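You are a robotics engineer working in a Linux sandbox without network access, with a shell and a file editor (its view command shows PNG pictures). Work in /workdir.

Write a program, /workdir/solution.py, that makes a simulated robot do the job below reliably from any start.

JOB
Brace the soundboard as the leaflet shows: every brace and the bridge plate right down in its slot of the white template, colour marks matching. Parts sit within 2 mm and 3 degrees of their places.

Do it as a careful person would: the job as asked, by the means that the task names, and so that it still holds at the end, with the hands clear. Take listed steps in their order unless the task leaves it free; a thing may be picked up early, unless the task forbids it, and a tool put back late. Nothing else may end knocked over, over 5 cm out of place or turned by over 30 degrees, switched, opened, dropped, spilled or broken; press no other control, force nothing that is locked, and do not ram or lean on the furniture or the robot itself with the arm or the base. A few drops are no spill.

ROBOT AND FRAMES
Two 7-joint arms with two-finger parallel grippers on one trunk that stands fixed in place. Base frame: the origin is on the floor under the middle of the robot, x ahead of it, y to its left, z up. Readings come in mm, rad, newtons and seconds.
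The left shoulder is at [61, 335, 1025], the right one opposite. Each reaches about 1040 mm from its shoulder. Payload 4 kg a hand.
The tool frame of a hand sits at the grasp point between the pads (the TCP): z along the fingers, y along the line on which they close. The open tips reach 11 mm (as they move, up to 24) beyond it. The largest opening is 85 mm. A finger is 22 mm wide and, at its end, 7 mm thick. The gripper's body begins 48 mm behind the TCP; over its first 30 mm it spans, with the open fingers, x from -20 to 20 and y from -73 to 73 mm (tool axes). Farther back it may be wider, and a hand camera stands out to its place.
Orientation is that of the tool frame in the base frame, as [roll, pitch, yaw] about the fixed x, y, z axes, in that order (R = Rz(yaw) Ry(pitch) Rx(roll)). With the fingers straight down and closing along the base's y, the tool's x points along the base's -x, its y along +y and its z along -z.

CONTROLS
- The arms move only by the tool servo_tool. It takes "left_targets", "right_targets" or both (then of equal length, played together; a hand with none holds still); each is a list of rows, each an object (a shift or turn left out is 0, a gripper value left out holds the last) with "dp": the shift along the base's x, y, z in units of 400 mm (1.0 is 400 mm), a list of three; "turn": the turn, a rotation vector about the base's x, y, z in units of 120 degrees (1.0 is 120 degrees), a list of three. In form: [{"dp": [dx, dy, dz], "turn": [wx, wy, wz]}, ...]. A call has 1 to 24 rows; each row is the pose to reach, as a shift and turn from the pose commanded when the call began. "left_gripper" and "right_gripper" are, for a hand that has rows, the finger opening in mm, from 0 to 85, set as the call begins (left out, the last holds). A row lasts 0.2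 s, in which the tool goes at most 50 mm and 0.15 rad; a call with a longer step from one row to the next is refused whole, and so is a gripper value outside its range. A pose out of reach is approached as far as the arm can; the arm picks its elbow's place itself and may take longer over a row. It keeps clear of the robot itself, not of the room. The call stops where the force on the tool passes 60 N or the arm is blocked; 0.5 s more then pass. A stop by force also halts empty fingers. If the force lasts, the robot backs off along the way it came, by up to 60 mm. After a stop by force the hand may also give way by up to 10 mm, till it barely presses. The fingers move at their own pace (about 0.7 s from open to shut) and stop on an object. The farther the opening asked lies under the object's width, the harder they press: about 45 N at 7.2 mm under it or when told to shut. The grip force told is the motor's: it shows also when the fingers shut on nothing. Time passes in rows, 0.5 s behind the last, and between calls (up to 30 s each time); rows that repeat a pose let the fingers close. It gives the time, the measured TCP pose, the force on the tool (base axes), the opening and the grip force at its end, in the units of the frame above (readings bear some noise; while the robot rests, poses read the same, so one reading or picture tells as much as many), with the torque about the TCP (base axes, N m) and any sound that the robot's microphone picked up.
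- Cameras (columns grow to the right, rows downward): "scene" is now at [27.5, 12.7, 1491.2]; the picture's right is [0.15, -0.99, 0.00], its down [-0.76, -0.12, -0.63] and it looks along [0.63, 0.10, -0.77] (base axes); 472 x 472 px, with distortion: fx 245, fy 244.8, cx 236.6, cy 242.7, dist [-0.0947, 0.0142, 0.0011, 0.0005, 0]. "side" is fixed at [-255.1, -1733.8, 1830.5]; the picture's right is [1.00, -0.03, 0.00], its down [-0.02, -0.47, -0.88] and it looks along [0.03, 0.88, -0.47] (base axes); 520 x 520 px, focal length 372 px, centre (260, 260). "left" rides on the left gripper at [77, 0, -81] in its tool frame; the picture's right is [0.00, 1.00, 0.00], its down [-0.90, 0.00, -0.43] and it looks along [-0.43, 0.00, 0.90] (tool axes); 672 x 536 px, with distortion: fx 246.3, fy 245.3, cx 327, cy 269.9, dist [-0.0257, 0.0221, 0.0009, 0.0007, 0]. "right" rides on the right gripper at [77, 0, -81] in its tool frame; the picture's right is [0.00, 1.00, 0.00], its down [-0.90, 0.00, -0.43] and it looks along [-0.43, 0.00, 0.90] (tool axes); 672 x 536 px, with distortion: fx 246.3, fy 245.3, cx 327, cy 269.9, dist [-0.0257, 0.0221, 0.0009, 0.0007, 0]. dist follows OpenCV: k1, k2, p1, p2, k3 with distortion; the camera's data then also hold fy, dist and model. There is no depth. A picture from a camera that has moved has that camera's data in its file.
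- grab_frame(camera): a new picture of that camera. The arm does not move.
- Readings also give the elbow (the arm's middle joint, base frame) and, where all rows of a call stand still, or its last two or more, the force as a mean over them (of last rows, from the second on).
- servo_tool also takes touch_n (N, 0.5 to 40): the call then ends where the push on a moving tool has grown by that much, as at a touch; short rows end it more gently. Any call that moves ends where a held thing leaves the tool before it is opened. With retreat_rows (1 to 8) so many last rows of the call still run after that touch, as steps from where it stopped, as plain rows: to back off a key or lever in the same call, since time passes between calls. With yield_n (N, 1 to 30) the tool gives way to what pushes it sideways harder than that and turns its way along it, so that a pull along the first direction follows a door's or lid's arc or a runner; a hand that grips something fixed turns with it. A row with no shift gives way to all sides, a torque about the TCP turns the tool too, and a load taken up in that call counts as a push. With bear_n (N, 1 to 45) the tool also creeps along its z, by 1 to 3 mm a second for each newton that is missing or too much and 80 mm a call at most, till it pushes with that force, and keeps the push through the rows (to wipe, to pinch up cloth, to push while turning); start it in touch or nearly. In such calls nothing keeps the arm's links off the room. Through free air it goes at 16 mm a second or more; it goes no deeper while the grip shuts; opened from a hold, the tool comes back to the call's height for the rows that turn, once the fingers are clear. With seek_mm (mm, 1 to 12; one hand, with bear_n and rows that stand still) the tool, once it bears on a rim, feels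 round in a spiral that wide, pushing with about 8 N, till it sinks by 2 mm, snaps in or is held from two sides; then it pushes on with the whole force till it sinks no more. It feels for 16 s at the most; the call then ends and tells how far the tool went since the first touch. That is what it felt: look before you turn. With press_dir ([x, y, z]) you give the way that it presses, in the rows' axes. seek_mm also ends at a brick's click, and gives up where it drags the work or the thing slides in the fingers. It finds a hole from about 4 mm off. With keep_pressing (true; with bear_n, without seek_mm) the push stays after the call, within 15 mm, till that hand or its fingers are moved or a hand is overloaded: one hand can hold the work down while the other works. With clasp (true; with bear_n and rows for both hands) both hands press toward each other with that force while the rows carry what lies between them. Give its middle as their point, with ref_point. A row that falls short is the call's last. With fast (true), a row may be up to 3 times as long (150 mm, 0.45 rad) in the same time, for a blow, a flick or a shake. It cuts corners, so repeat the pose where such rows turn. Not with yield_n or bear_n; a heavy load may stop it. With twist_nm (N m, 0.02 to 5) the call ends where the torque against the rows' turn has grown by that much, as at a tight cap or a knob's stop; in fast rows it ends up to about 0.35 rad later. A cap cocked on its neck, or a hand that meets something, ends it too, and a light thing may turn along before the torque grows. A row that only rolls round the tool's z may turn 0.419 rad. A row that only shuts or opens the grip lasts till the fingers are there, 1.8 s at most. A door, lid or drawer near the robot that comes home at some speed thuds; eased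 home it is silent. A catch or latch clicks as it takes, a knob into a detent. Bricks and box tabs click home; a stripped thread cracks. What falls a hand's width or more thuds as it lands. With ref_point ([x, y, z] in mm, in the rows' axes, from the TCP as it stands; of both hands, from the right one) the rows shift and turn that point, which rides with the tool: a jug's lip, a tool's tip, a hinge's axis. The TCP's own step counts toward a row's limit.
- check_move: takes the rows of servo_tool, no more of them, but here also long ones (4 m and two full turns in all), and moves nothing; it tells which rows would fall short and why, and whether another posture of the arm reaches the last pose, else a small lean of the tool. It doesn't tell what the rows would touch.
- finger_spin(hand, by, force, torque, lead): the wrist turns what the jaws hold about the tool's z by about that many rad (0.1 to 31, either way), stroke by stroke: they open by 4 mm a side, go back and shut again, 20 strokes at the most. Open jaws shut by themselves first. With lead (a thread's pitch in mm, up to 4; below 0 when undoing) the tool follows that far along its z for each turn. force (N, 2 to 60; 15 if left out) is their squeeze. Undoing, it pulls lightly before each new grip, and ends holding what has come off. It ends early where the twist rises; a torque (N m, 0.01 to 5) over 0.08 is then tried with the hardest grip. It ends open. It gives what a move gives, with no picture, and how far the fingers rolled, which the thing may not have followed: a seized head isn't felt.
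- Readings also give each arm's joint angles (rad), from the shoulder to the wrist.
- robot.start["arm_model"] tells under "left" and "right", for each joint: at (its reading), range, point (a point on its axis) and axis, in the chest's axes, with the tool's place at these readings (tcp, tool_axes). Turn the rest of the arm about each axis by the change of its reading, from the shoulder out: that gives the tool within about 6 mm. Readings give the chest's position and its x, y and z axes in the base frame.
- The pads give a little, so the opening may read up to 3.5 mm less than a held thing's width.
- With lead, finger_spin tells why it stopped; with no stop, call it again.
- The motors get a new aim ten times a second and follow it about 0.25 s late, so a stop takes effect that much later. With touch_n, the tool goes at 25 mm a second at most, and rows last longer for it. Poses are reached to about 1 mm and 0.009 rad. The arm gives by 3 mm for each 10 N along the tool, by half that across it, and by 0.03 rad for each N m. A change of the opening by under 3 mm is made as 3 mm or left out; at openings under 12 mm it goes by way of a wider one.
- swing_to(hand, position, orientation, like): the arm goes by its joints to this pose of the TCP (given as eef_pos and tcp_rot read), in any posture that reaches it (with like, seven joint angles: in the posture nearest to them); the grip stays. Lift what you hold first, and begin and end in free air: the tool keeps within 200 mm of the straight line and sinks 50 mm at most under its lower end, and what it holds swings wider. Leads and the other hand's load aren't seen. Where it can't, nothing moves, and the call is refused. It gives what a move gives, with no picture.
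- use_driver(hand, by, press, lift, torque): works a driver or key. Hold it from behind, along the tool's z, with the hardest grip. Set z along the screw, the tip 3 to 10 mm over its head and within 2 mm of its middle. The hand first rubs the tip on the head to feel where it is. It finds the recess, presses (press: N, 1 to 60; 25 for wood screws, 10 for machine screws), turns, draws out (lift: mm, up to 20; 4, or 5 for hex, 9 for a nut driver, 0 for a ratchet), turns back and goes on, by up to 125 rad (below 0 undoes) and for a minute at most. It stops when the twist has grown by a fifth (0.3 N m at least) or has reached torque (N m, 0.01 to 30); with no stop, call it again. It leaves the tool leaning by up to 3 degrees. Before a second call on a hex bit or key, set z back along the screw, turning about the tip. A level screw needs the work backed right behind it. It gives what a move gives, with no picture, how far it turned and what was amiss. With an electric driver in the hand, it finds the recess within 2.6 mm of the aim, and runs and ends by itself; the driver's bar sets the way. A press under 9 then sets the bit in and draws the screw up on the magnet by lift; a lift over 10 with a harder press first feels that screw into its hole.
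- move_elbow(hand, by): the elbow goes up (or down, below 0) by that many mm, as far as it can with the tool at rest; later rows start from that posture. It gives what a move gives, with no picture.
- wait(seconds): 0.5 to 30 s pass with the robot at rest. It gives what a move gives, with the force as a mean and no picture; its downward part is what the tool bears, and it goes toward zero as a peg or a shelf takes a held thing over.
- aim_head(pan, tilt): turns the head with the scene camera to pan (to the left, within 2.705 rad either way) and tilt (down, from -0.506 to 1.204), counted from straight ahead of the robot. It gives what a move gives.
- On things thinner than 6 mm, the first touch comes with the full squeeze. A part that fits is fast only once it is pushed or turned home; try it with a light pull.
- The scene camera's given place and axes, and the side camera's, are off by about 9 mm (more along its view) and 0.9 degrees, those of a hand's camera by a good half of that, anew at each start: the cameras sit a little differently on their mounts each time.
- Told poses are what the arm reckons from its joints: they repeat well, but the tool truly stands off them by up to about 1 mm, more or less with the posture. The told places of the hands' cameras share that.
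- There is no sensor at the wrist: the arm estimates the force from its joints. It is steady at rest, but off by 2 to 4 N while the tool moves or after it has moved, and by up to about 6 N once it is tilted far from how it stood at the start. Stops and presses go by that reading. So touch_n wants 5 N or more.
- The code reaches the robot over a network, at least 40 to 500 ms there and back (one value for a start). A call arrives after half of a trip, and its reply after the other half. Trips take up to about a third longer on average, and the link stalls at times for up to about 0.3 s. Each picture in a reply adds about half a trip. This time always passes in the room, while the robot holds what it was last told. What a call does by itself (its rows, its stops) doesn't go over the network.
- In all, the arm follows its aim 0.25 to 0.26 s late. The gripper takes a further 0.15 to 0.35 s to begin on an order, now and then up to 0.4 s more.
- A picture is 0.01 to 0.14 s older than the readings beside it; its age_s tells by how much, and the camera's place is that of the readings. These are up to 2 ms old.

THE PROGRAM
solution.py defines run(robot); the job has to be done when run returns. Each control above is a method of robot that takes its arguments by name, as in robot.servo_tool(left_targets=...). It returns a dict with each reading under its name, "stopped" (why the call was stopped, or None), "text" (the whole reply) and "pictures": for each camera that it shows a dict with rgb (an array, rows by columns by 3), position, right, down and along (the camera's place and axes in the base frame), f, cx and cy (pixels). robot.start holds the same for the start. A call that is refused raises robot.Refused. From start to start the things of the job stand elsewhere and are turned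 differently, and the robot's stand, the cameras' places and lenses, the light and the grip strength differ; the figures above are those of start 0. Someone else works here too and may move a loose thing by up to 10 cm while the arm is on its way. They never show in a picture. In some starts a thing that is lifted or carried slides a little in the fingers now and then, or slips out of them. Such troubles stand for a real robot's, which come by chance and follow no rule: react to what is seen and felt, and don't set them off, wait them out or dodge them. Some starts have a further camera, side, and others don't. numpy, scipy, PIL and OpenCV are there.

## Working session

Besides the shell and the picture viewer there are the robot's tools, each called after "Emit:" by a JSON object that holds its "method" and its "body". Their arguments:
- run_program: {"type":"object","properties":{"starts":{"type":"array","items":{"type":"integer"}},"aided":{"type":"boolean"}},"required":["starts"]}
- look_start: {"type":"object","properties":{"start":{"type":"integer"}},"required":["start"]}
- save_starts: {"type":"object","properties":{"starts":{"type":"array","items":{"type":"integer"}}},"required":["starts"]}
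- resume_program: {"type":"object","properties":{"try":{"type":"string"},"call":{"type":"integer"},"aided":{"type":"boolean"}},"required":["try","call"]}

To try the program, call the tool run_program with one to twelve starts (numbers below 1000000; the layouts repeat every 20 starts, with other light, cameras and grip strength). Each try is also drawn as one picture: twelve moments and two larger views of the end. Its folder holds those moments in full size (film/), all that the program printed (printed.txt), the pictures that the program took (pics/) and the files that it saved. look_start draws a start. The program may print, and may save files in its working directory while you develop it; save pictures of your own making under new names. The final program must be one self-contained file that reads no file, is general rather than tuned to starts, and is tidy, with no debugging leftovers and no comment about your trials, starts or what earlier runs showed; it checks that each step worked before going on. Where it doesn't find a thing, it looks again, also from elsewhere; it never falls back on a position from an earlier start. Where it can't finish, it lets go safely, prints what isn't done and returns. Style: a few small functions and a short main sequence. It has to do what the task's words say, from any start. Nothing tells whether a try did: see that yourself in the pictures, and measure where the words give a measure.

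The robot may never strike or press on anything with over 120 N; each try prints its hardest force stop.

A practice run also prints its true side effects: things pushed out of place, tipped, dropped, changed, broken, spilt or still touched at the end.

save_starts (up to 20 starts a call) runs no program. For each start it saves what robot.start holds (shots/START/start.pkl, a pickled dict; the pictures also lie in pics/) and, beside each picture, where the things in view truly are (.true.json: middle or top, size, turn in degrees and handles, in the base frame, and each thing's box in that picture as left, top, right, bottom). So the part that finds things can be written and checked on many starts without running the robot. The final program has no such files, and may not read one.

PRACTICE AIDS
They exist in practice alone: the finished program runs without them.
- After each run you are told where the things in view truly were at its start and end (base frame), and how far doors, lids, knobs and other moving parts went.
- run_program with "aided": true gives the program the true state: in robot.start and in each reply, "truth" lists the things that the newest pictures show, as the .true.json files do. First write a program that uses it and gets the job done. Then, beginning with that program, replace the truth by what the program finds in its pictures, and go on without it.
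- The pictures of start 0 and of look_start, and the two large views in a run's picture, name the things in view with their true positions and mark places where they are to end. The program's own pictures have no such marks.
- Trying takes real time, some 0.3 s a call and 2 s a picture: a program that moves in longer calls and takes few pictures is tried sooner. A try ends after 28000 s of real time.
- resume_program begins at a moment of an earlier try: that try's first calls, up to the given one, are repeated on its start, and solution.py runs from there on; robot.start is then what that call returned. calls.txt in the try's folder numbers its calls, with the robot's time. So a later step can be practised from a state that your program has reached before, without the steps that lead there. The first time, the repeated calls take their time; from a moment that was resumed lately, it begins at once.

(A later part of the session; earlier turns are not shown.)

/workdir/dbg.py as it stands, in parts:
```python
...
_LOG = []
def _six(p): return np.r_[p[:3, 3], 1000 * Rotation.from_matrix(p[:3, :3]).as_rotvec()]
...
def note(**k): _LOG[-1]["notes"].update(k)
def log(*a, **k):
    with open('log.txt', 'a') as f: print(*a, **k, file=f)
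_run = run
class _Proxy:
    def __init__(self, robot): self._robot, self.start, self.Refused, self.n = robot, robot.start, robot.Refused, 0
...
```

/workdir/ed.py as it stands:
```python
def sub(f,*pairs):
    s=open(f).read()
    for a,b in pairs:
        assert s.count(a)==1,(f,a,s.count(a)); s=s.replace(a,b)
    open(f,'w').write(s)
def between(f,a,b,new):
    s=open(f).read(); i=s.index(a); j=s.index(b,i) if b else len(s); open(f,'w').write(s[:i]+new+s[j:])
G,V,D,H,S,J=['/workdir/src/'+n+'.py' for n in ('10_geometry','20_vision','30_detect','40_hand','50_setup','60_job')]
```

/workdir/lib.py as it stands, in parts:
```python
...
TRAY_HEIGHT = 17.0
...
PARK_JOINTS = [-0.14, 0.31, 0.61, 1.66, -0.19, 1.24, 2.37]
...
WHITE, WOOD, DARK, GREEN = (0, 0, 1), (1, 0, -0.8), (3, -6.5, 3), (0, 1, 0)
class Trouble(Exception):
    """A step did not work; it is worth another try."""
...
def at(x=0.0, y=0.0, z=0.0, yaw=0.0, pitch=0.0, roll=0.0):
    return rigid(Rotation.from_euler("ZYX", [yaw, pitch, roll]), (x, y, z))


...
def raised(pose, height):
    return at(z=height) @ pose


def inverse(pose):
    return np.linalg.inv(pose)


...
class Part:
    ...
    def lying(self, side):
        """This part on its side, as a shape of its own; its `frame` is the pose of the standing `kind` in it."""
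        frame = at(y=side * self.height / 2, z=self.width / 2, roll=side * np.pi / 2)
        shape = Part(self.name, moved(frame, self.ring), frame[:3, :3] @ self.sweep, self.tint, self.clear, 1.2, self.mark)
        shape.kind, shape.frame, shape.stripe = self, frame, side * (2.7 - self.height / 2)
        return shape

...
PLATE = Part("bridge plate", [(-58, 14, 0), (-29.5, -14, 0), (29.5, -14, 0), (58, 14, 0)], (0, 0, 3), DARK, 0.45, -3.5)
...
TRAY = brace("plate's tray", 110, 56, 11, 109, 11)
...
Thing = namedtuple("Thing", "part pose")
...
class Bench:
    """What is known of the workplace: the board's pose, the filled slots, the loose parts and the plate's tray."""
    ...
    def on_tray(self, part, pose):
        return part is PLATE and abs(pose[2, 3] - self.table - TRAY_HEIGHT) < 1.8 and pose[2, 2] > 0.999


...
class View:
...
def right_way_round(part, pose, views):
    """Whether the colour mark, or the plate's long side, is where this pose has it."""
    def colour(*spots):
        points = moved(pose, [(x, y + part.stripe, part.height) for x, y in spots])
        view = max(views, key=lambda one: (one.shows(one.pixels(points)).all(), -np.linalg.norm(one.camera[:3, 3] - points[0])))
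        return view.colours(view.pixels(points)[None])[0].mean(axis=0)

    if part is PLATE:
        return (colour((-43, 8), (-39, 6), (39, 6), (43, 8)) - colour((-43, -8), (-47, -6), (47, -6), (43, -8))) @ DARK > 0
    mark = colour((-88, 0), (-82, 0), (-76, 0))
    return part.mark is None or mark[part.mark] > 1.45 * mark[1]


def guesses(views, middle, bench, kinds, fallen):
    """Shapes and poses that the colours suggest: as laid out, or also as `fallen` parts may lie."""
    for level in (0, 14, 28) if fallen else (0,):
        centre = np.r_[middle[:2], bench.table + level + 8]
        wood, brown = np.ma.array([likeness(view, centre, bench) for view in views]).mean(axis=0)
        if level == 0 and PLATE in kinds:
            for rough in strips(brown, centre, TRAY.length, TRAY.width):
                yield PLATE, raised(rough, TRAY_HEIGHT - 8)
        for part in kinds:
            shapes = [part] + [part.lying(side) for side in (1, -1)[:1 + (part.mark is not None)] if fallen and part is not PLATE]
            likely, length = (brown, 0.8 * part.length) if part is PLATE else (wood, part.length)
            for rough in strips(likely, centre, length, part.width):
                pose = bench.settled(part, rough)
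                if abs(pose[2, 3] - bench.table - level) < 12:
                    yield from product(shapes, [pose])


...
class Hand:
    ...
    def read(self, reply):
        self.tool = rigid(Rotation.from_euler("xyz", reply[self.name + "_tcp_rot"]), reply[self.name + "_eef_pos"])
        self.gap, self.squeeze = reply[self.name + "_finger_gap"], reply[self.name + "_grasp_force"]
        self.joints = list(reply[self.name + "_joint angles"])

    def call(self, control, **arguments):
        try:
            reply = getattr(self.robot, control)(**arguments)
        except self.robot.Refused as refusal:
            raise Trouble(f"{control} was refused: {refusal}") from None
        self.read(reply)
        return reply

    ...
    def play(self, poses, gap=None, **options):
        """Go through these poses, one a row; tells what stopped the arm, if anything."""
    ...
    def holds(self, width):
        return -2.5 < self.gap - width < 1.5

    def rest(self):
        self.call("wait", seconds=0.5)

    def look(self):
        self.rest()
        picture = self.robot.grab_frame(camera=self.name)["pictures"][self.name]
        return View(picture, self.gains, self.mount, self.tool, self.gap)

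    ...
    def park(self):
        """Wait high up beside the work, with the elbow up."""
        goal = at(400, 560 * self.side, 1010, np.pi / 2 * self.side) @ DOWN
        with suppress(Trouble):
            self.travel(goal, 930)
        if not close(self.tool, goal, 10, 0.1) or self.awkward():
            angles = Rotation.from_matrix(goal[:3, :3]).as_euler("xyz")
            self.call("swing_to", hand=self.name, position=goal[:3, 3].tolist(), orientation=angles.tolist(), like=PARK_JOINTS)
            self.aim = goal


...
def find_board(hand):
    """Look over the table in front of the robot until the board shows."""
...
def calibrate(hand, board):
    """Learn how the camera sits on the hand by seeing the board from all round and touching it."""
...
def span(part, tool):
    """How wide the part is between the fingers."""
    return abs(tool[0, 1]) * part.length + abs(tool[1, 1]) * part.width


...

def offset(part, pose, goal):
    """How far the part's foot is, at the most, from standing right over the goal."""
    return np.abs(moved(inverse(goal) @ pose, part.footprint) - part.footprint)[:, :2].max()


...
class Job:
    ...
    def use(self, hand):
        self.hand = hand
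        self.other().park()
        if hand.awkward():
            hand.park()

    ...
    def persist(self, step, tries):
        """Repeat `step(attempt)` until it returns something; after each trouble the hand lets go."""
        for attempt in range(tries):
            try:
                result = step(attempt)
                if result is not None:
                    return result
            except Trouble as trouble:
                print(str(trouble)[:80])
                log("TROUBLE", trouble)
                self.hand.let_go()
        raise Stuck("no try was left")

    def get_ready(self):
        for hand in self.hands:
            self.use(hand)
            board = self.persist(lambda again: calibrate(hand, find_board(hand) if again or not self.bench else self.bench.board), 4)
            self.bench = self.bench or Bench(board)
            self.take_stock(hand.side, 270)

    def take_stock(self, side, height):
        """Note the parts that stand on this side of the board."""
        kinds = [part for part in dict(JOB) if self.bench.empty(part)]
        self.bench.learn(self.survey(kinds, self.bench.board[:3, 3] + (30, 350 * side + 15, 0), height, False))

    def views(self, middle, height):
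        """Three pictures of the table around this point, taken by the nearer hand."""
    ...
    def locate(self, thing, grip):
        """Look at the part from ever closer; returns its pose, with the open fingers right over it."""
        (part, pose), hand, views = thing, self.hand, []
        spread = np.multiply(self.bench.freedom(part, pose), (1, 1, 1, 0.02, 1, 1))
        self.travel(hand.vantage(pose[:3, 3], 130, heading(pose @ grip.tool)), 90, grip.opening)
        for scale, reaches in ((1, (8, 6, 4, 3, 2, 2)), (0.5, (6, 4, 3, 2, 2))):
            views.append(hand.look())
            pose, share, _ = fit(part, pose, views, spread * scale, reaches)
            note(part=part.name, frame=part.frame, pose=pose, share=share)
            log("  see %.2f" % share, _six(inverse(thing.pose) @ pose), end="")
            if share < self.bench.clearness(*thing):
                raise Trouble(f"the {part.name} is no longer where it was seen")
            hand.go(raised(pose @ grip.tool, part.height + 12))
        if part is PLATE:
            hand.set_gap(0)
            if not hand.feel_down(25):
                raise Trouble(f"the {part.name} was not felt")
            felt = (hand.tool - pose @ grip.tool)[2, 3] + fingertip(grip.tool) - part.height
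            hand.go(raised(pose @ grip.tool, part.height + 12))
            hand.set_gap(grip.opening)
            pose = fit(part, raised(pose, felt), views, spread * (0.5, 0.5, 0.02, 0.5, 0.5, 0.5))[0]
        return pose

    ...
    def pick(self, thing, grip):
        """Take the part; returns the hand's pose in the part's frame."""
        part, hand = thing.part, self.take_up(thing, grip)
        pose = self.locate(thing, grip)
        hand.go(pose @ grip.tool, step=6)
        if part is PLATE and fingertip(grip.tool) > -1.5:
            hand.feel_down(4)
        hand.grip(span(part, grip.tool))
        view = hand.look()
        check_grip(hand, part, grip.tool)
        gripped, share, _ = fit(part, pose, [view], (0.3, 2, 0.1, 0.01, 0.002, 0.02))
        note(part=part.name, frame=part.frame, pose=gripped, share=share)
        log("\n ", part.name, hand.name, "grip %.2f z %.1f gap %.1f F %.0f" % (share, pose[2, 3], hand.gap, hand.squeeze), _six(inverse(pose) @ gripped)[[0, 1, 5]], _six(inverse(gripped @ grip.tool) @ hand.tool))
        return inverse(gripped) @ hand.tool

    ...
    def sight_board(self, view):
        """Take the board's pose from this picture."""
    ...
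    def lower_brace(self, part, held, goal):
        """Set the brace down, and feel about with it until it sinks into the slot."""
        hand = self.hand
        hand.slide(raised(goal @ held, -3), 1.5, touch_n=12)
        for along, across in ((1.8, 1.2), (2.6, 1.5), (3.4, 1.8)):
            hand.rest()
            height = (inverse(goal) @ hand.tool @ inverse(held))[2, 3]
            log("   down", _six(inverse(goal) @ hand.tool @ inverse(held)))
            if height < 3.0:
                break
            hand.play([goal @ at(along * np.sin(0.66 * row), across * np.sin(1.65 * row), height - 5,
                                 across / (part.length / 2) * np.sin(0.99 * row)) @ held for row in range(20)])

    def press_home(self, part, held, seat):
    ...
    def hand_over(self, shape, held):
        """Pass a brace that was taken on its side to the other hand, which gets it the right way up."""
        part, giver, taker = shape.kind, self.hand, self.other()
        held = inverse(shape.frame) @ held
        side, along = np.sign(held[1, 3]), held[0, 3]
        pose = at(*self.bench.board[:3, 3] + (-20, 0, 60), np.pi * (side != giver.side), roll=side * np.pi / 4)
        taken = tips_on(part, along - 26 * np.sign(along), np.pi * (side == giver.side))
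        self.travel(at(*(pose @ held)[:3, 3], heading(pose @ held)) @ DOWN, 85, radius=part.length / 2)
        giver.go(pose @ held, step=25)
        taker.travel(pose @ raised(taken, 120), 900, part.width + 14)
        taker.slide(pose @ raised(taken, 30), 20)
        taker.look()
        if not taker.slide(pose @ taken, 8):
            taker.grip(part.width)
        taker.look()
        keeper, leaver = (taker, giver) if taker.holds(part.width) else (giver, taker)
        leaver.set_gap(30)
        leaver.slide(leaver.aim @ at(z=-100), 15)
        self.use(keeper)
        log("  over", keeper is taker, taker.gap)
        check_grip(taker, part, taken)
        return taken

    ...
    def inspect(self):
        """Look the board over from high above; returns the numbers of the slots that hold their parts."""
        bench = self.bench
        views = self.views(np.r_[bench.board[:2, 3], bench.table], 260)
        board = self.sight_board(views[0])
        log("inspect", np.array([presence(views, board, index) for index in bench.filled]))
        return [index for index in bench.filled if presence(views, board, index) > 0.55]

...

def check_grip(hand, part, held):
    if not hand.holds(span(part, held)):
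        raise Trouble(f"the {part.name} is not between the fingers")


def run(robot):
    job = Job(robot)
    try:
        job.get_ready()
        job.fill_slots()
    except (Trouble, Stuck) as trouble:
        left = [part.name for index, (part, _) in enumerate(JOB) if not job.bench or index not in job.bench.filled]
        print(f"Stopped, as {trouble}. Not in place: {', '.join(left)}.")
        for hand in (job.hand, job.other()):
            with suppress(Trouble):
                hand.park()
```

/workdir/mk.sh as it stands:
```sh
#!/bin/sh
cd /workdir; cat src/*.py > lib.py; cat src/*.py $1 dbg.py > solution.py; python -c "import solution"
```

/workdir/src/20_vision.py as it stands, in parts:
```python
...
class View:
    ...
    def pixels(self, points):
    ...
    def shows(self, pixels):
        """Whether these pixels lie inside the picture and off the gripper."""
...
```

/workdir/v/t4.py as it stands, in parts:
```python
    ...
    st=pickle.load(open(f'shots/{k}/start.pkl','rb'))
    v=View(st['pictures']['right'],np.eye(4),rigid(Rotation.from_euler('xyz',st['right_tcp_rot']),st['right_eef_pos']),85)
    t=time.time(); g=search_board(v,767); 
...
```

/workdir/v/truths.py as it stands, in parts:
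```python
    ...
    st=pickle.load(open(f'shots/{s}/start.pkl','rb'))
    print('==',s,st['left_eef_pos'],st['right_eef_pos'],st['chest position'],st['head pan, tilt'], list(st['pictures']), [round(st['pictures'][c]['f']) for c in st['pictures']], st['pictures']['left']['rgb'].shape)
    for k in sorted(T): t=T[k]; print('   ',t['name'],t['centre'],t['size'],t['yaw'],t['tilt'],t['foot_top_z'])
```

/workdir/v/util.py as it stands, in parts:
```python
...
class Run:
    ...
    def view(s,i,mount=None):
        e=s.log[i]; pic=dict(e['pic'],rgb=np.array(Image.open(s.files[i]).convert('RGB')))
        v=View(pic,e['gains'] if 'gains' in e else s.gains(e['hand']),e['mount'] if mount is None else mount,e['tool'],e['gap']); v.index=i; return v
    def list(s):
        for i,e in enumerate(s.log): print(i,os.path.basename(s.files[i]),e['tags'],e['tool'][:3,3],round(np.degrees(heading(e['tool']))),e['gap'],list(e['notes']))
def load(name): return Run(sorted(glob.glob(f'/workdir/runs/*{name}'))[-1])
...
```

Emit:
{"method": "run_program", "body": {"starts": [121,138,123,127,130,134,135,131]}}

```text
start 121: the program ran to its end; ended at 333 s after 247 calls; force stops 0; side effects: none; picture: runs/028_start121/film.png
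truly, at the start (base frame, mm): red-marked cross brace middle [488.0, 330.0, 747.0], turned 4.0 degrees; blue-marked cross brace middle [444.0, -172.0, 747.0], turned -7.0 degrees; thick upper brace middle [397.0, -218.0, 748.0], turned 1.0 degrees; long tone bar middle [406.0, 384.0, 747.0], turned 10.0 degrees; short tone bar middle [357.0, 471.0, 747.0], turned -34.0 degrees; short brace middle [588.0, 389.0, 745.0], turned -128.0 degrees; short brace middle [541.0, 439.0, 745.0], turned 20.0 degrees; short brace middle [475.0, 445.0, 745.0], turned 48.0 degrees; short brace middle [389.0, -252.0, 745.0], turned -18.0 degrees; short brace middle [378.0, -324.0, 745.0], turned -20.0 degrees; short brace middle [505.0, -303.0, 745.0], turned 21.0 degrees; rosewood bridge plate middle [626.0, -268.0, 759.0], turned -2.0 degrees; spruce soundboard middle [452.0, 91.0, 754.0], turned -90.0 degrees; leaflet middle [749.0, 82.0, 873.0], turned -89.0 degrees
truly, at the end (base frame, mm): red-marked cross brace middle [488.0, 330.0, 747.0], turned 4.0 degrees; blue-marked cross brace middle [444.0, -172.0, 747.0], turned -7.0 degrees; thick upper brace middle [397.0, -218.0, 748.0], turned 1.0 degrees; long tone bar middle [406.0, 384.0, 747.0], turned 10.0 degrees; short tone bar middle [357.0, 471.0, 747.0], turned -34.0 degrees; short brace middle [588.0, 389.0, 745.0], turned -128.0 degrees; short brace middle [541.0, 439.0, 745.0], turned 20.0 degrees; short brace middle [475.0, 445.0, 745.0], turned 48.0 degrees; short brace middle [389.0, -252.0, 745.0], turned -18.0 degrees; short brace middle [378.0, -324.0, 745.0], turned -20.0 degrees; short brace middle [505.0, -303.0, 745.0], turned 21.0 degrees; rosewood bridge plate middle [451.0, 136.0, 764.0], turned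 -90.0 degrees; spruce soundboard middle [452.0, 91.0, 754.0], turned -90.0 degrees; blue fret eraser middle [547.0, -630.0, 752.0], turned -97.0 degrees; brass slide middle [567.0, -715.0, 769.0], turned -90.0 degrees; leaflet middle [749.0, 82.0, 873.0], turned -89.0 degrees
SABOTAGE
SABOTAGE

start 138: the program ran to its end; ended at 312 s after 210 calls; force stops 0; side effects: none; picture: runs/028_start138/film.png
truly, at the start (base frame, mm): red-marked cross brace middle [508.0, 235.0, 747.0], turned 3.0 degrees; blue-marked cross brace middle [558.0, -258.0, 747.0], turned -6.0 degrees; thick upper brace middle [533.0, -319.0, 748.0], turned 4.0 degrees; long tone bar middle [738.0, 348.0, 747.0], turned 67.0 degrees; short tone bar middle [533.0, 452.0, 747.0], turned -100.0 degrees; short brace middle [571.0, 328.0, 745.0], turned 21.0 degrees; short brace middle [652.0, 336.0, 745.0], turned 34.0 degrees; short brace middle [514.0, 293.0, 745.0], turned 9.0 degrees; short brace middle [474.0, -412.0, 745.0], turned -18.0 degrees; short brace middle [408.0, -424.0, 745.0], turned 97.0 degrees; short brace middle [591.0, -427.0, 745.0], turned -29.0 degrees; rosewood bridge plate middle [708.0, -377.0, 759.0], turned -14.0 degrees; spruce soundboard middle [552.0, -9.0, 754.0], turned -90.0 degrees; wing nut middle [557.0, 622.0, 759.0], turned -48.0 degrees; wing nut middle [602.0, 622.0, 759.0], turned -48.0 degrees; brass locating pin middle [650.0, 652.0, 766.0], turned -90.0 degrees
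truly, at the end (base frame, mm): red-marked cross brace middle [508.0, 235.0, 747.0], turned 3.0 degrees; blue-marked cross brace middle [558.0, -258.0, 747.0], turned -6.0 degrees; thick upper brace middle [533.0, -319.0, 748.0], turned 4.0 degrees; long tone bar middle [738.0, 348.0, 747.0], turned 67.0 degrees; short tone bar middle [533.0, 452.0, 747.0], turned -100.0 degrees; short brace middle [514.0, 293.0, 745.0], turned 9.0 degrees; short brace middle [474.0, -412.0, 745.0], turned -18.0 degrees; short brace middle [408.0, -424.0, 745.0], turned 97.0 degrees; short brace middle [591.0, -427.0, 745.0], turned -29.0 degrees; rosewood bridge plate middle [552.0, 36.0, 764.0], turned -90.0 degrees; spruce soundboard middle [552.0, -9.0, 754.0], turned -90.0 degrees; leaflet middle [890.0, -5.0, 873.0], turned -102.0 degrees; blue fret eraser middle [647.0, -730.0, 752.0], turned -97.0 degrees; brass slide middle [667.0, -815.0, 769.0], turned -90.0 degrees; bridge plate rest middle [708.0, -377.0, 748.0], turned -104.0 degrees
SABOTAGE
SABOTAGE

start 123: the program ran to its end; ended at 363 s after 210 calls; force stops 0; side effects: none; picture: runs/028_start123/film.png
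truly, at the start (base frame, mm): red-marked cross brace middle [411.0, 359.0, 747.0], turned 3.0 degrees; blue-marked cross brace middle [429.0, -166.0, 747.0], turned -4.0 degrees; thick upper brace middle [424.0, -222.0, 748.0], turned -8.0 degrees; long tone bar middle [661.0, 476.0, 747.0], turned -161.0 degrees; short tone bar middle [335.0, 460.0, 747.0], turned 111.0 degrees; short brace middle [631.0, 330.0, 745.0], turned -1.0 degrees; short brace middle [413.0, 472.0, 745.0], turned -28.0 degrees; short brace middle [594.0, 408.0, 745.0], turned -26.0 degrees; short brace middle [422.0, -319.0, 745.0], turned 2.0 degrees; short brace middle [323.0, -301.0, 745.0], turned 141.0 degrees; short brace middle [523.0, -303.0, 745.0], turned 6.0 degrees; rosewood bridge plate middle [691.0, -257.0, 759.0], turned 36.0 degrees; spruce soundboard middle [452.0, 91.0, 754.0], turned -90.0 degrees; wing nut middle [457.0, 722.0, 759.0], turned -48.0 degrees; wing nut middle [502.0, 722.0, 759.0], turned -48.0 degrees; brass locating pin middle [550.0, 752.0, 766.0], turned -90.0 degrees
truly, at the end (base frame, mm): red-marked cross brace middle [411.0, 359.0, 747.0], turned 3.0 degrees; blue-marked cross brace middle [429.0, -166.0, 747.0], turned -4.0 degrees; thick upper brace middle [424.0, -222.0, 748.0], turned -8.0 degrees; long tone bar middle [661.0, 476.0, 747.0], turned -161.0 degrees; short tone bar middle [335.0, 460.0, 747.0], turned 111.0 degrees; short brace middle [631.0, 330.0, 745.0], turned -1.0 degrees; short brace middle [413.0, 472.0, 745.0], turned -28.0 degrees; short brace middle [594.0, 408.0, 745.0], turned -26.0 degrees; short brace middle [422.0, -319.0, 745.0], turned 2.0 degrees; short brace middle [323.0, -301.0, 745.0], turned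 141.0 degrees; short brace middle [523.0, -303.0, 745.0], turned 6.0 degrees; rosewood bridge plate middle [452.0, 136.0, 764.0], turned -90.0 degrees; spruce soundboard middle [452.0, 91.0, 754.0], turned -90.0 degrees; blue fret eraser middle [547.0, -630.0, 752.0], turned -97.0 degrees; brass slide middle [567.0, -715.0, 769.0], turned -90.0 degrees; leaflet middle [778.0, 84.0, 873.0], turned -100.0 degrees
SABOTAGE
SABOTAGE

start 127: the program ran to its end; ended at 363 s after 198 calls; force stops 0; side effects: none; picture: runs/028_start127/film.png
truly, at the start (base frame, mm): red-marked cross brace middle [569.0, 243.0, 747.0], turned 4.0 degrees; blue-marked cross brace middle [612.0, -254.0, 747.0], turned 3.0 degrees; thick upper brace middle [462.0, -314.0, 748.0], turned 2.0 degrees; long tone bar middle [511.0, 390.0, 747.0], turned 168.0 degrees; short tone bar middle [515.0, 330.0, 747.0], turned 161.0 degrees; short brace middle [623.0, 289.0, 745.0], turned 24.0 degrees; short brace middle [738.0, 349.0, 745.0], turned 15.0 degrees; short brace middle [674.0, 342.0, 745.0], turned -78.0 degrees; short brace middle [507.0, -356.0, 745.0], turned -12.0 degrees; short brace middle [397.0, -358.0, 745.0], turned -51.0 degrees; short brace middle [671.0, -377.0, 745.0], turned 1.0 degrees; rosewood bridge plate middle [770.0, -369.0, 759.0], turned -7.0 degrees; spruce soundboard middle [552.0, -9.0, 754.0], turned -90.0 degrees; wing nut middle [557.0, 622.0, 759.0], turned -48.0 degrees; wing nut middle [602.0, 622.0, 759.0], turned -48.0 degrees; brass locating pin middle [650.0, 652.0, 766.0], turned -90.0 degrees
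truly, at the end (base frame, mm): red-marked cross brace middle [569.0, 243.0, 747.0], turned 4.0 degrees; blue-marked cross brace middle [612.0, -254.0, 747.0], turned 3.0 degrees; thick upper brace middle [462.0, -314.0, 748.0], turned 2.0 degrees; long tone bar middle [511.0, 390.0, 747.0], turned 168.0 degrees; short tone bar middle [515.0, 330.0, 747.0], turned 161.0 degrees; short brace middle [674.0, 342.0, 745.0], turned -78.0 degrees; short brace middle [507.0, -356.0, 745.0], turned -12.0 degrees; short brace middle [397.0, -358.0, 745.0], turned -51.0 degrees; short brace middle [671.0, -377.0, 745.0], turned 1.0 degrees; rosewood bridge plate middle [552.0, 36.0, 764.0], turned -89.0 degrees; spruce soundboard middle [552.0, -9.0, 754.0], turned -90.0 degrees; leaflet middle [849.0, 106.0, 873.0], turned -85.0 degrees; blue fret eraser middle [647.0, -730.0, 752.0], turned -97.0 degrees; brass slide middle [667.0, -815.0, 769.0], turned -90.0 degrees
SABOTAGE
SABOTAGE

start 130: the program ran to its end; ended at 315 s after 230 calls; force stops 0; side effects: none; picture: runs/028_start130/film.png
truly, at the start (base frame, mm): red-marked cross brace middle [708.0, 355.0, 747.0], turned -2.0 degrees; blue-marked cross brace middle [595.0, -142.0, 747.0], turned -1.0 degrees; thick upper brace middle [539.0, -223.0, 748.0], turned -1.0 degrees; long tone bar middle [539.0, 539.0, 747.0], turned -59.0 degrees; short tone bar middle [526.0, 423.0, 747.0], turned -10.0 degrees; short brace middle [638.0, 454.0, 745.0], turned -2.0 degrees; short brace middle [691.0, 472.0, 745.0], turned 90.0 degrees; short brace middle [726.0, 397.0, 745.0], turned 29.0 degrees; short brace middle [482.0, -268.0, 745.0], turned -3.0 degrees; short brace middle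 [443.0, -311.0, 745.0], turned 159.0 degrees; short brace middle [481.0, -180.0, 745.0], turned -21.0 degrees; rosewood bridge plate middle [840.0, -249.0, 759.0], turned -29.0 degrees; spruce soundboard middle [602.0, 91.0, 754.0], turned -90.0 degrees
truly, at the end (base frame, mm): red-marked cross brace middle [708.0, 355.0, 747.0], turned -2.0 degrees; blue-marked cross brace middle [595.0, -142.0, 747.0], turned -1.0 degrees; thick upper brace middle [539.0, -223.0, 748.0], turned -1.0 degrees; long tone bar middle [539.0, 539.0, 747.0], turned -59.0 degrees; short tone bar middle [526.0, 423.0, 747.0], turned -10.0 degrees; short brace middle [638.0, 454.0, 745.0], turned -2.0 degrees; short brace middle [691.0, 472.0, 745.0], turned 90.0 degrees; short brace middle [726.0, 397.0, 745.0], turned 29.0 degrees; short brace middle [482.0, -268.0, 745.0], turned -3.0 degrees; short brace middle [443.0, -311.0, 745.0], turned 159.0 degrees; short brace middle [481.0, -180.0, 745.0], turned -21.0 degrees; rosewood bridge plate middle [602.0, 136.0, 764.0], turned -90.0 degrees; spruce soundboard middle [602.0, 91.0, 754.0], turned -90.0 degrees; wing nut middle [607.0, 722.0, 759.0], turned -48.0 degrees; leaflet middle [912.0, 97.0, 873.0], turned -78.0 degrees; wing nut middle [652.0, 722.0, 759.0], turned -48.0 degrees
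SABOTAGE
SABOTAGE

start 134: the program ran to its end; ended at 344 s after 254 calls; force stops 0; side effects: none; picture: runs/028_start134/film.png
truly, at the start (base frame, mm): red-marked cross brace middle [519.0, 347.0, 747.0], turned -10.0 degrees; blue-marked cross brace middle [573.0, -146.0, 747.0], turned 4.0 degrees; thick upper brace middle [485.0, -208.0, 748.0], turned 9.0 degrees; long tone bar middle [509.0, 413.0, 747.0], turned -1.0 degrees; short tone bar middle [463.0, 525.0, 747.0], turned 99.0 degrees; short brace middle [723.0, 385.0, 745.0], turned -2.0 degrees; short brace middle [681.0, 480.0, 745.0], turned -156.0 degrees; short brace middle [547.0, 528.0, 745.0], turned 139.0 degrees; short brace middle [565.0, -318.0, 745.0], turned 24.0 degrees; short brace middle [476.0, -316.0, 745.0], turned 78.0 degrees; short brace middle [509.0, -270.0, 745.0], turned 2.0 degrees; rosewood bridge plate middle [667.0, -250.0, 759.0], turned -27.0 degrees; spruce soundboard middle [552.0, 91.0, 754.0], turned -90.0 degrees; wing nut middle [557.0, 722.0, 759.0], turned -48.0 degrees; wing nut middle [602.0, 722.0, 759.0], turned -48.0 degrees
truly, at the end (base frame, mm): red-marked cross brace middle [519.0, 347.0, 747.0], turned -10.0 degrees; blue-marked cross brace middle [573.0, -146.0, 747.0], turned 4.0 degrees; thick upper brace middle [485.0, -208.0, 748.0], turned 9.0 degrees; long tone bar middle [509.0, 413.0, 747.0], turned -1.0 degrees; short tone bar middle [463.0, 525.0, 747.0], turned 99.0 degrees; short brace middle [723.0, 385.0, 745.0], turned -2.0 degrees; short brace middle [681.0, 480.0, 745.0], turned -156.0 degrees; short brace middle [547.0, 528.0, 745.0], turned 139.0 degrees; short brace middle [565.0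, -318.0, 745.0], turned 24.0 degrees; short brace middle [476.0, -316.0, 745.0], turned 78.0 degrees; short brace middle [509.0, -270.0, 745.0], turned 2.0 degrees; rosewood bridge plate middle [551.0, 136.0, 764.0], turned -91.0 degrees; spruce soundboard middle [552.0, 91.0, 754.0], turned -90.0 degrees; leaflet middle [851.0, 36.0, 873.0], turned -87.0 degrees; blue fret eraser middle [647.0, -630.0, 752.0], turned -97.0 degrees; brass slide middle [667.0, -715.0, 769.0], turned -90.0 degrees
SABOTAGE
the bridge plate is not between the fingers
SABOTAGE

start 135: the program ran to its end; ended at 298 s after 206 calls; force stops 0; side effects: none; picture: runs/028_start135/film.png
truly, at the start (base frame, mm): red-marked cross brace middle [560.0, 246.0, 747.0], turned 9.0 degrees; blue-marked cross brace middle [510.0, -276.0, 747.0], turned 1.0 degrees; thick upper brace middle [467.0, -329.0, 748.0], turned 0.0 degrees; long tone bar middle [325.0, 317.0, 747.0], turned -88.0 degrees; short tone bar middle [452.0, 383.0, 747.0], turned -69.0 degrees; short brace middle [529.0, 309.0, 745.0], turned -20.0 degrees; short brace middle [603.0, 364.0, 745.0], turned -6.0 degrees; short brace middle [596.0, 452.0, 745.0], turned 31.0 degrees; short brace middle [381.0, -363.0, 745.0], turned -14.0 degrees; short brace middle [358.0, -432.0, 745.0], turned -2.0 degrees; short brace middle [479.0, -394.0, 745.0], turned 12.0 degrees; rosewood bridge plate middle [614.0, -365.0, 759.0], turned -9.0 degrees; spruce soundboard middle [502.0, -9.0, 754.0], turned -90.0 degrees; wing nut middle [507.0, 622.0, 759.0], turned -48.0 degrees; bridge plate rest middle [614.0, -365.0, 748.0], turned -99.0 degrees; leaflet middle [827.0, -99.0, 873.0], turned -98.0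 degrees
truly, at the end (base frame, mm): red-marked cross brace middle [560.0, 246.0, 747.0], turned 9.0 degrees; blue-marked cross brace middle [510.0, -277.0, 747.0], turned 1.0 degrees; thick upper brace middle [467.0, -329.0, 748.0], turned 0.0 degrees; long tone bar middle [325.0, 317.0, 747.0], turned -88.0 degrees; short tone bar middle [452.0, 383.0, 747.0], turned -69.0 degrees; short brace middle [529.0, 309.0, 745.0], turned -20.0 degrees; short brace middle [603.0, 364.0, 745.0], turned -6.0 degrees; short brace middle [381.0, -363.0, 745.0], turned -14.0 degrees; short brace middle [358.0, -432.0, 745.0], turned -2.0 degrees; short brace middle [479.0, -394.0, 745.0], turned 12.0 degrees; rosewood bridge plate middle [502.0, 36.0, 764.0], turned -90.0 degrees; spruce soundboard middle [502.0, -9.0, 754.0], turned -90.0 degrees; blue fret eraser middle [597.0, -730.0, 752.0], turned -97.0 degrees; leaflet middle [827.0, -99.0, 873.0], turned -98.0 degrees; bridge plate rest middle [614.0, -365.0, 748.0], turned -99.0 degrees; brass slide middle [617.0, -815.0, 769.0], turned -90.0 degrees
SABOTAGE
SABOTAGE

start 131: the program ran to its end; ended at 323 s after 209 calls; force stops 0; side effects: none; picture: runs/028_start131/film.png
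truly, at the start (base frame, mm): red-marked cross brace middle [535.0, 371.0, 747.0], turned -1.0 degrees; blue-marked cross brace middle [546.0, -166.0, 747.0], turned -3.0 degrees; thick upper brace middle [572.0, -223.0, 748.0], turned -8.0 degrees; long tone bar middle [497.0, 417.0, 747.0], turned 1.0 degrees; short tone bar middle [461.0, 472.0, 747.0], turned 157.0 degrees; short brace middle [640.0, 342.0, 745.0], turned -3.0 degrees; short brace middle [661.0, 407.0, 745.0], turned -4.0 degrees; short brace middle [653.0, 480.0, 745.0], turned -62.0 degrees; short brace middle [489.0, -311.0, 745.0], turned -5.0 degrees; short brace middle [401.0, -288.0, 745.0], turned 175.0 degrees; short brace middle [602.0, -299.0, 745.0], turned 30.0 degrees; rosewood bridge plate middle [794.0, -217.0, 759.0], turned -36.0 degrees; spruce soundboard middle [552.0, 91.0, 754.0], turned -90.0 degrees; wing nut middle [557.0, 722.0, 759.0], turned -48.0 degrees; wing nut middle [602.0, 722.0, 759.0], turned -48.0 degrees; brass locating pin middle [650.0, 752.0, 766.0], turned -90.0 degrees
truly, at the end (base frame, mm): red-marked cross brace middle [535.0, 371.0, 747.0], turned -1.0 degrees; blue-marked cross brace middle [548.0, -166.0, 747.0], turned -3.0 degrees; thick upper brace middle [572.0, -223.0, 748.0], turned -8.0 degrees; long tone bar middle [497.0, 417.0, 747.0], turned 1.0 degrees; short tone bar middle [461.0, 472.0, 747.0], turned 157.0 degrees; short brace middle [640.0, 342.0, 745.0], turned -3.0 degrees; short brace middle [661.0, 407.0, 745.0], turned -4.0 degrees; short brace middle [653.0, 480.0, 745.0], turned -62.0 degrees; short brace middle [489.0, -311.0, 745.0], turned -5.0 degrees; short brace middle [401.0, -288.0, 745.0], turned 175.0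 degrees; short brace middle [602.0, -299.0, 745.0], turned 30.0 degrees; rosewood bridge plate middle [552.0, 136.0, 764.0], turned -90.0 degrees; spruce soundboard middle [552.0, 91.0, 754.0], turned -90.0 degrees; leaflet middle [837.0, 120.0, 873.0], turned -89.0 degrees; blue fret eraser middle [647.0, -630.0, 752.0], turned -97.0 degrees; brass slide middle [667.0, -715.0, 769.0], turned -90.0 degrees
SABOTAGE
SABOTAGE
```

Emit:
{"method": "save_starts", "body": {"starts": [140,141,142,143,144,145,146,147,148,149,150,151,152,153,154,155,156,157,158,159]}}

```text
shots/140: start.pkl, pics/000_scene.true.json, pics/000_right.true.json, pics/000_left.true.json, pics/000_side.true.json
shots/141: start.pkl, pics/000_scene.true.json, pics/000_right.true.json, pics/000_left.true.json, pics/000_side.true.json
shots/142: start.pkl, pics/000_scene.true.json, pics/000_right.true.json, pics/000_left.true.json, pics/000_side.true.json
shots/143: start.pkl, pics/000_scene.true.json, pics/000_right.true.json, pics/000_left.true.json, pics/000_side.true.json
shots/144: start.pkl, pics/000_scene.true.json, pics/000_right.true.json, pics/000_left.true.json, pics/000_side.true.json
shots/145: start.pkl, pics/000_scene.true.json, pics/000_right.true.json, pics/000_left.true.json, pics/000_side.true.json
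shots/146: start.pkl, pics/000_scene.true.json, pics/000_right.true.json, pics/000_left.true.json, pics/000_side.true.json
shots/147: start.pkl, pics/000_scene.true.json, pics/000_right.true.json, pics/000_left.true.json, pics/000_side.true.json
shots/148: start.pkl, pics/000_scene.true.json, pics/000_right.true.json, pics/000_left.true.json, pics/000_side.true.json
shots/149: start.pkl, pics/000_scene.true.json, pics/000_right.true.json, pics/000_left.true.json, pics/000_side.true.json
shots/150: start.pkl, pics/000_scene.true.json, pics/000_right.true.json, pics/000_left.true.json, pics/000_side.true.json
shots/151: start.pkl, pics/000_scene.true.json, pics/000_right.true.json, pics/000_left.true.json, pics/000_side.true.json
shots/152: start.pkl, pics/000_scene.true.json, pics/000_right.true.json, pics/000_left.true.json, pics/000_side.true.json
shots/153: start.pkl, pics/000_scene.true.json, pics/000_right.true.json, pics/000_left.true.json, pics/000_side.true.json
shots/154: start.pkl, pics/000_scene.true.json, pics/000_right.true.json, pics/000_left.true.json, pics/000_side.true.json
shots/155: start.pkl, pics/000_scene.true.json, pics/000_right.true.json, pics/000_left.true.json, pics/000_side.true.json
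shots/156: start.pkl, pics/000_scene.true.json, pics/000_right.true.json, pics/000_left.true.json, pics/000_side.true.json
shots/157: start.pkl, pics/000_scene.true.json, pics/000_right.true.json, pics/000_left.true.json, pics/000_side.true.json
shots/158: start.pkl, pics/000_scene.true.json, pics/000_right.true.json, pics/000_left.true.json, pics/000_side.true.json
shots/159: start.pkl, pics/000_scene.true.json, pics/000_right.true.json, pics/000_left.true.json, pics/000_side.true.json
```

Emit:
{"method": "save_starts", "body": {"starts": [160,161,162,163,164,165,166,167,168,169,170,171,172,173,174,175,176,177,178,179]}}

```text
shots/160: start.pkl, pics/000_scene.true.json, pics/000_right.true.json, pics/000_left.true.json, pics/000_side.true.json
shots/161: start.pkl, pics/000_scene.true.json, pics/000_right.true.json, pics/000_left.true.json, pics/000_side.true.json
shots/162: start.pkl, pics/000_scene.true.json, pics/000_right.true.json, pics/000_left.true.json, pics/000_side.true.json
shots/163: start.pkl, pics/000_scene.true.json, pics/000_right.true.json, pics/000_left.true.json, pics/000_side.true.json
shots/164: start.pkl, pics/000_scene.true.json, pics/000_right.true.json, pics/000_left.true.json, pics/000_side.true.json
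shots/165: start.pkl, pics/000_scene.true.json, pics/000_right.true.json, pics/000_left.true.json, pics/000_side.true.json
shots/166: start.pkl, pics/000_scene.true.json, pics/000_right.true.json, pics/000_left.true.json, pics/000_side.true.json
shots/167: start.pkl, pics/000_scene.true.json, pics/000_right.true.json, pics/000_left.true.json, pics/000_side.true.json
shots/168: start.pkl, pics/000_scene.true.json, pics/000_right.true.json, pics/000_left.true.json, pics/000_side.true.json
shots/169: start.pkl, pics/000_scene.true.json, pics/000_right.true.json, pics/000_left.true.json, pics/000_side.true.json
shots/170: start.pkl, pics/000_scene.true.json, pics/000_right.true.json, pics/000_left.true.json, pics/000_side.true.json
shots/171: start.pkl, pics/000_scene.true.json, pics/000_right.true.json, pics/000_left.true.json, pics/000_side.true.json
shots/172: start.pkl, pics/000_scene.true.json, pics/000_right.true.json, pics/000_left.true.json, pics/000_side.true.json
shots/173: start.pkl, pics/000_scene.true.json, pics/000_right.true.json, pics/000_left.true.json, pics/000_side.true.json
shots/174: start.pkl, pics/000_scene.true.json, pics/000_right.true.json, pics/000_left.true.json, pics/000_side.true.json
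shots/175: start.pkl, pics/000_scene.true.json, pics/000_right.true.json, pics/000_left.true.json, pics/000_side.true.json
shots/176: start.pkl, pics/000_scene.true.json, pics/000_right.true.json, pics/000_left.true.json, pics/000_side.true.json
shots/177: start.pkl, pics/000_scene.true.json, pics/000_right.true.json, pics/000_left.true.json, pics/000_side.true.json
shots/178: start.pkl, pics/000_scene.true.json, pics/000_right.true.json, pics/000_left.true.json, pics/000_side.true.json
shots/179: start.pkl, pics/000_scene.true.json, pics/000_right.true.json, pics/000_left.true.json, pics/000_side.true.json
```

```bash
cd /workdir/v; python - <<'E'
from util import *
for s in range(140,180):
    S=pickle.load(open(f'/workdir/shots/{s}/start.pkl','rb'))
    L,R=np.array(S['left_joint angles']),np.array(S['right_joint angles'])
    odd=lambda q:q[1]<.1 or abs(q[2])>1.3 or q[5]<0
    d=np.linalg.norm(np.subtract(S['left_eef_pos'],S['right_eef_pos']))
    if odd(L) or odd(R) or d<300: print(s,L,np.array(S['left_eef_pos']).round(),R,np.array(S['right_eef_pos']).round(),round(d))
Z=[(pickle.load(open(f'/workdir/shots/{s}/start.pkl','rb'))) for s in range(140,180)]
for k in('left_eef_pos','right_eef_pos','chest position'): A=np.array([S[k] for S in Z]); print(k,A.min(0),A.max(0))
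E
```

```text
140 [ 2.15 -0.87  1.36  1.6   0.86  1.71  2.4 ] [ 469.  379. 1040.] [ 0.35  0.47 -0.38  1.43  0.18  1.27  2.39] [ 456.  -61. 1000.] 442
149 [-0.82  0.66 -1.53  1.62  0.66  1.5   2.39] [ 450.  305. 1034.] [ 0.12  0.61 -0.6   1.24  0.34  1.38  2.45] [ 532. -106. 1004.] 420
150 [-1.07  0.61 -1.72  1.58  0.61  1.64  2.51] [ 413.  354. 1090.] [ 0.78  0.37 -0.02  1.5   0.01  1.27  2.34] [ 376.   -7. 1015.] 370
166 [-0.68  0.8  -1.33  1.46  0.77  1.47  2.5 ] [532. 332. 988.] [ 0.38  0.42 -0.31  1.36  0.13  1.38  2.45] [ 454.  -70. 1040.] 413
left_eef_pos [371.6 236.6 983.2] [ 559.6  579.6 1093.7]
right_eef_pos [ 369.2 -189.9  963.5] [ 534.4   67.2 1087.5]
chest position [  -0.2   -0.2 1024.5] [   0.1    0.3 1025. ]
```

```bash
cd /workdir; cp -r src old/src_ctx_$(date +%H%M); python - <<'E'
from ed import *
import re
s=open(J).read()
s=''.join(l for l in s.splitlines(True) if not re.match(r'\s*(note|log)\(',l))
open(J,'w').write(s)
sub(J,("print(str(trouble)[:80])",'print(f"Trouble: {trouble}.")'),
("""        gripped, share, _ = fit(part, pose, [view], (0.3, 2, 0.1, 0.01, 0.002, 0.02))
        return inverse(gripped) @ hand.tool""","""        return inverse(fit(part, pose, [view], (0.3, 2, 0.1, 0.01, 0.002, 0.02)).pose) @ hand.tool"""),
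("0.02, 0.5, 0.5, 0.5))[0]","0.02, 0.5, 0.5, 0.5)).pose"),
("        taker.look()\n        if not","        if not"),("        taker.look()\n        keeper","        taker.rest()\n        keeper"),
("""        board = self.sight_board(views[0])
""","""        board = self.sight_board(views[0])
"""))
sub('dbg.py',("_run = run\n",'''def _caller(n=2):
    f = _sys._getframe(n)
    while f.f_code.co_name.startswith("_"): f = f.f_back
    return f
_fit, _spot, _presence = fit, spot, presence
def _fit2(thing, pose, views, *a):
    out = _fit(thing, pose, views, *a); f = _caller(); name = f.f_code.co_name
    if name in ("locate", "pick", "hover"):
        note(part=thing.name, frame=thing.frame, pose=out.pose, share=out.share); hand = f.f_locals["hand"]
        if name == "locate": log("  see %.2f" % out.share, _six(inverse(pose) @ out.pose), end="")
        if name == "pick": log("\\n ", thing.name, hand.name, "grip %.2f z %.1f gap %.1f F %.0f" % (out.share, pose[2, 3], hand.gap, hand.squeeze), _six(inverse(pose) @ out.pose)[[0, 1, 5]])
        if name == "hover": log("  held %.2f" % out.share, _six(inverse(pose) @ out.pose))
    return out
def _spot2(views, middle, bench, kinds, fallen):
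    things = _spot(views, middle, bench, kinds, fallen)
    note(things=[(t.part.name, t.part.frame, t.pose) for t in things], middle=middle, board=bench.board, filled=list(bench.filled), trays=[t.pose for t in bench.trays], loose=[(t.part.name, t.part.frame, t.pose) for t in bench.loose], kinds=[k.name for k in kinds])
    log("survey", _LOG[-1]["hand"], middle, [(t.part.name[:7] + "~" * (t.part is not t.part.kind), *t.pose[:3, 3].round().astype(int).tolist()) for t in things] if fallen else len(things))
    return things
_PRES = []
def _presence2(views, board, index):
    _PRES.append(_presence(views, board, index)); return _PRES[-1]
fit, spot, presence = _fit2, _spot2, _presence2
def _wrap(cls, name, after=None, before=None):
    inner = getattr(cls, name)
    def _call(self, *a, **k):
        if before: before(self, *a, **k)
        out = inner(self, *a, **k)
        if after: after(self, out, *a, **k)
        return out
    setattr(cls, name, _call)
def _rested(hand, out):
    f = _caller(); v = f.f_locals
    if f.f_code.co_name == "lower_brace": log("   down", _six(inverse(v["goal"]) @ hand.tool @ inverse(v["held"])))
    if f.f_code.co_name == "lower_plate": log("   plate", _six(inverse(v["goal"]) @ hand.tool @ inverse(v["held"])))
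    if f.f_code.co_name == "press_home": log("  felt %.2f" % (hand.tool - v["goal"] @ v["top"])[2, 3])
_wrap(Hand, "rest", _rested)
_wrap(Hand, "let_go", before=lambda hand: log("TROUBLE", _sys.exc_info()[1]))
_wrap(Job, "sight_board", lambda job, board, view: _LOG[view.index]["notes"].update(board=board))
_wrap(Job, "inspect", lambda job, out: (log("inspect", np.array(_PRES)), _PRES.clear()))
_wrap(Job, "lay_out", lambda job, out, thing: log("  laid out"))
_wrap(Job, "drag", before=lambda job, thing, goal: log("  drag", _six(inverse(thing.pose) @ goal)))
_wrap(Job, "hand_over", lambda job, out, *a: log("  over"))
_run = run
'''))
E
sed -n 118,420p src/60_job.py | awk 'length>120' ; awk 'length>125 {print FILENAME": "FNR": "length}' src/*.py; ./mk.sh; python -m pyflakes lib.py 2>&1 | head
```

```text
            board = self.persist(lambda again: calibrate(hand, find_board(hand) if again or not self.bench else self.bench.board), 4)
        bench.trays = [Thing(TRAY, raised(pose, -TRAY_HEIGHT)) for part, pose in things if bench.on_tray(part, pose)] or bench.trays
        """Press on the released part with the shut fingers, rubbing it in if need be, and feel that it is right down."""
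            hand.play([goal @ at(along * np.sin(0.66 * row), across * np.sin(1.65 * row) * (part is PLATE), height - 2.5) @ top
        """Take the next step toward filling a slot for this kind of part; returns the slot's number once it is filled."""
                if patient and thing.part is part and offset(part, thing.pose, bench.board @ seat) < (5 if part is PLATE else 2):
src/30_detect.py: 61: 128
src/30_detect.py: 79: 130
src/40_hand.py: 141: 127
src/60_job.py: 144: 133
src/60_job.py: 167: 132
src/60_job.py: 300: 127
src/60_job.py: 372: 129
python3.13: No module named pyflakes
```

```bash
cd /workdir; python - <<'E'
from ed import *
between(J,"    def get_ready(self):","    def take_stock(",'''    def set_up(self, hand, afresh):
        """Calibrate this hand on the board; returns the board's pose."""
        self.use(hand)
        return calibrate(hand, find_board(hand) if afresh or self.bench is None else self.bench.board)

    def get_ready(self):
        for hand in self.hands:
            board = self.persist(lambda attempt: self.set_up(hand, attempt > 0), 4)
            self.bench = self.bench or Bench(board)
            with suppress(Trouble):
                self.take_stock(hand.side, 270)

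''')
sub(J,("""        bench.trays = [Thing(TRAY, raised(pose, -TRAY_HEIGHT)) for part, pose in things if bench.on_tray(part, pose)] or bench.trays
""","""        trays = [Thing(TRAY, raised(pose, -TRAY_HEIGHT)) for part, pose in things if bench.on_tray(part, pose)]
        bench.trays = trays or bench.trays
"""),
('''"""Press on the released part with the shut fingers, rubbing it in if need be, and feel that it is right down."""''','''"""Press on the released part with the shut fingers, rub it in if need be, and feel that it is right down."""'''),
("""            hand.play([goal @ at(along * np.sin(0.66 * row), across * np.sin(1.65 * row) * (part is PLATE), height - 2.5) @ top
                       for row in range(20)])
""","""            hand.play([goal @ rub @ top for rub in rubbing(along, across * (part is PLATE), 0, height - 2.5)])
"""),
("""            hand.play([goal @ at(along * np.sin(0.66 * row), across * np.sin(1.65 * row), height - 5,
                                 across / (part.length / 2) * np.sin(0.99 * row)) @ held for row in range(20)])
""","""            hand.play([goal @ rub @ held for rub in rubbing(along, across, 2 * across / part.length, height - 5)])
"""),
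("""def offset(part, pose, goal):""",'''def rubbing(along, across, turn, height):
    """Small shifts and turns that cover this range, to feel for a slot with."""
    return [at(along * np.sin(0.66 * row), across * np.sin(1.65 * row), height, turn * np.sin(0.99 * row))
            for row in range(20)]


def check_grip(hand, part, held):
    if not hand.holds(span(part, held)):
        raise Trouble(f"the {part.name} is not between the fingers")


def offset(part, pose, goal):'''),
('''def check_grip(hand, part, held):
    if not hand.holds(span(part, held)):
        raise Trouble(f"the {part.name} is not between the fingers")


def run(''','''def run('''),
('''        """Take the next step toward filling a slot for this kind of part; returns the slot's number once it is filled."""
        bench, plans = self.bench, []
''','''        """Take the next step toward filling a slot for this kind of part; returns the slot's number once it is filled.

        While `patient`, a part that lies almost in its slot is rubbed in instead of being taken out again.
        """
        bench, plans, almost = self.bench, [], 5 if part is PLATE else 2
'''),
("< (5 if part is PLATE else 2):","< almost:"))
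sub(D,("""        view = max(views, key=lambda one: (one.shows(one.pixels(points)).all(), -np.linalg.norm(one.camera[:3, 3] - points[0])))
""","""        view = min(views, key=lambda one: (not one.shows(one.pixels(points)).all(),
                                           np.linalg.norm(one.camera[:3, 3] - points[0])))
"""),
("""            shapes = [part] + [part.lying(side) for side in (1, -1)[:1 + (part.mark is not None)] if fallen and part is not PLATE]
""","""            sides = () if part is PLATE or not fallen else (1,) if part.mark is None else (1, -1)
            shapes = [part] + [part.lying(side) for side in sides]
"""),
("""        return (colour((-43, 8), (-39, 6), (39, 6), (43, 8)) - colour((-43, -8), (-47, -6), (47, -6), (43, -8))) @ DARK > 0
""","""        inside, outside = colour((-43, 8), (-39, 6), (39, 6), (43, 8)), colour((-43, -8), (-47, -6), (47, -6), (43, -8))
        return (inside - outside) @ DARK > 0
"""))
sub(H,("""            angles = Rotation.from_matrix(goal[:3, :3]).as_euler("xyz")
            self.call("swing_to", hand=self.name, position=goal[:3, 3].tolist(), orientation=angles.tolist(), like=PARK_JOINTS)
""","""            position, angles = goal[:3, 3].tolist(), Rotation.from_matrix(goal[:3, :3]).as_euler("xyz").tolist()
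            self.call("swing_to", hand=self.name, position=position, orientation=angles, like=PARK_JOINTS)
"""))
E
awk 'length>120 {print FILENAME": "FNR": "$0}' src/*.py
```

```text
src/10_geometry.py: 152:         shape = Part(self.name, moved(frame, self.ring), frame[:3, :3] @ self.sweep, self.tint, self.clear, 1.2, self.mark)
src/20_vision.py: 25:         bent = [x * radial + 2 * p1 * x * y + p2 * (r2 + 2 * x * x), y * radial + 2 * p2 * x * y + p1 * (r2 + 2 * y * y)]
src/20_vision.py: 52:         points, tangents, outward, tints = samples[self.shows(self.pixels(moved(pose, samples[:, 0])))].transpose(1, 0, 2)
src/20_vision.py: 83:         return np.concatenate([((one.view.pixels(moved(pose @ nudge(seven), one.points)) - one.pixels) * one.normals).sum(1)
src/30_detect.py: 10:     """Maps of the level plane through `middle`: how much it looks like a brace, and like the plate; NaN where hidden."""
src/30_detect.py: 27:     brown = cv2.morphologyEx(np.uint8((red > 1.22 * green) & (red > 1.2 * blue) & (green < 135)), cv2.MORPH_CLOSE, disc(9))
src/30_detect.py: 50:             found.append((score[row, column], at(*middle, yaw) @ at((column - half) / MAP_SCALE, (row - half) / MAP_SCALE)))
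```

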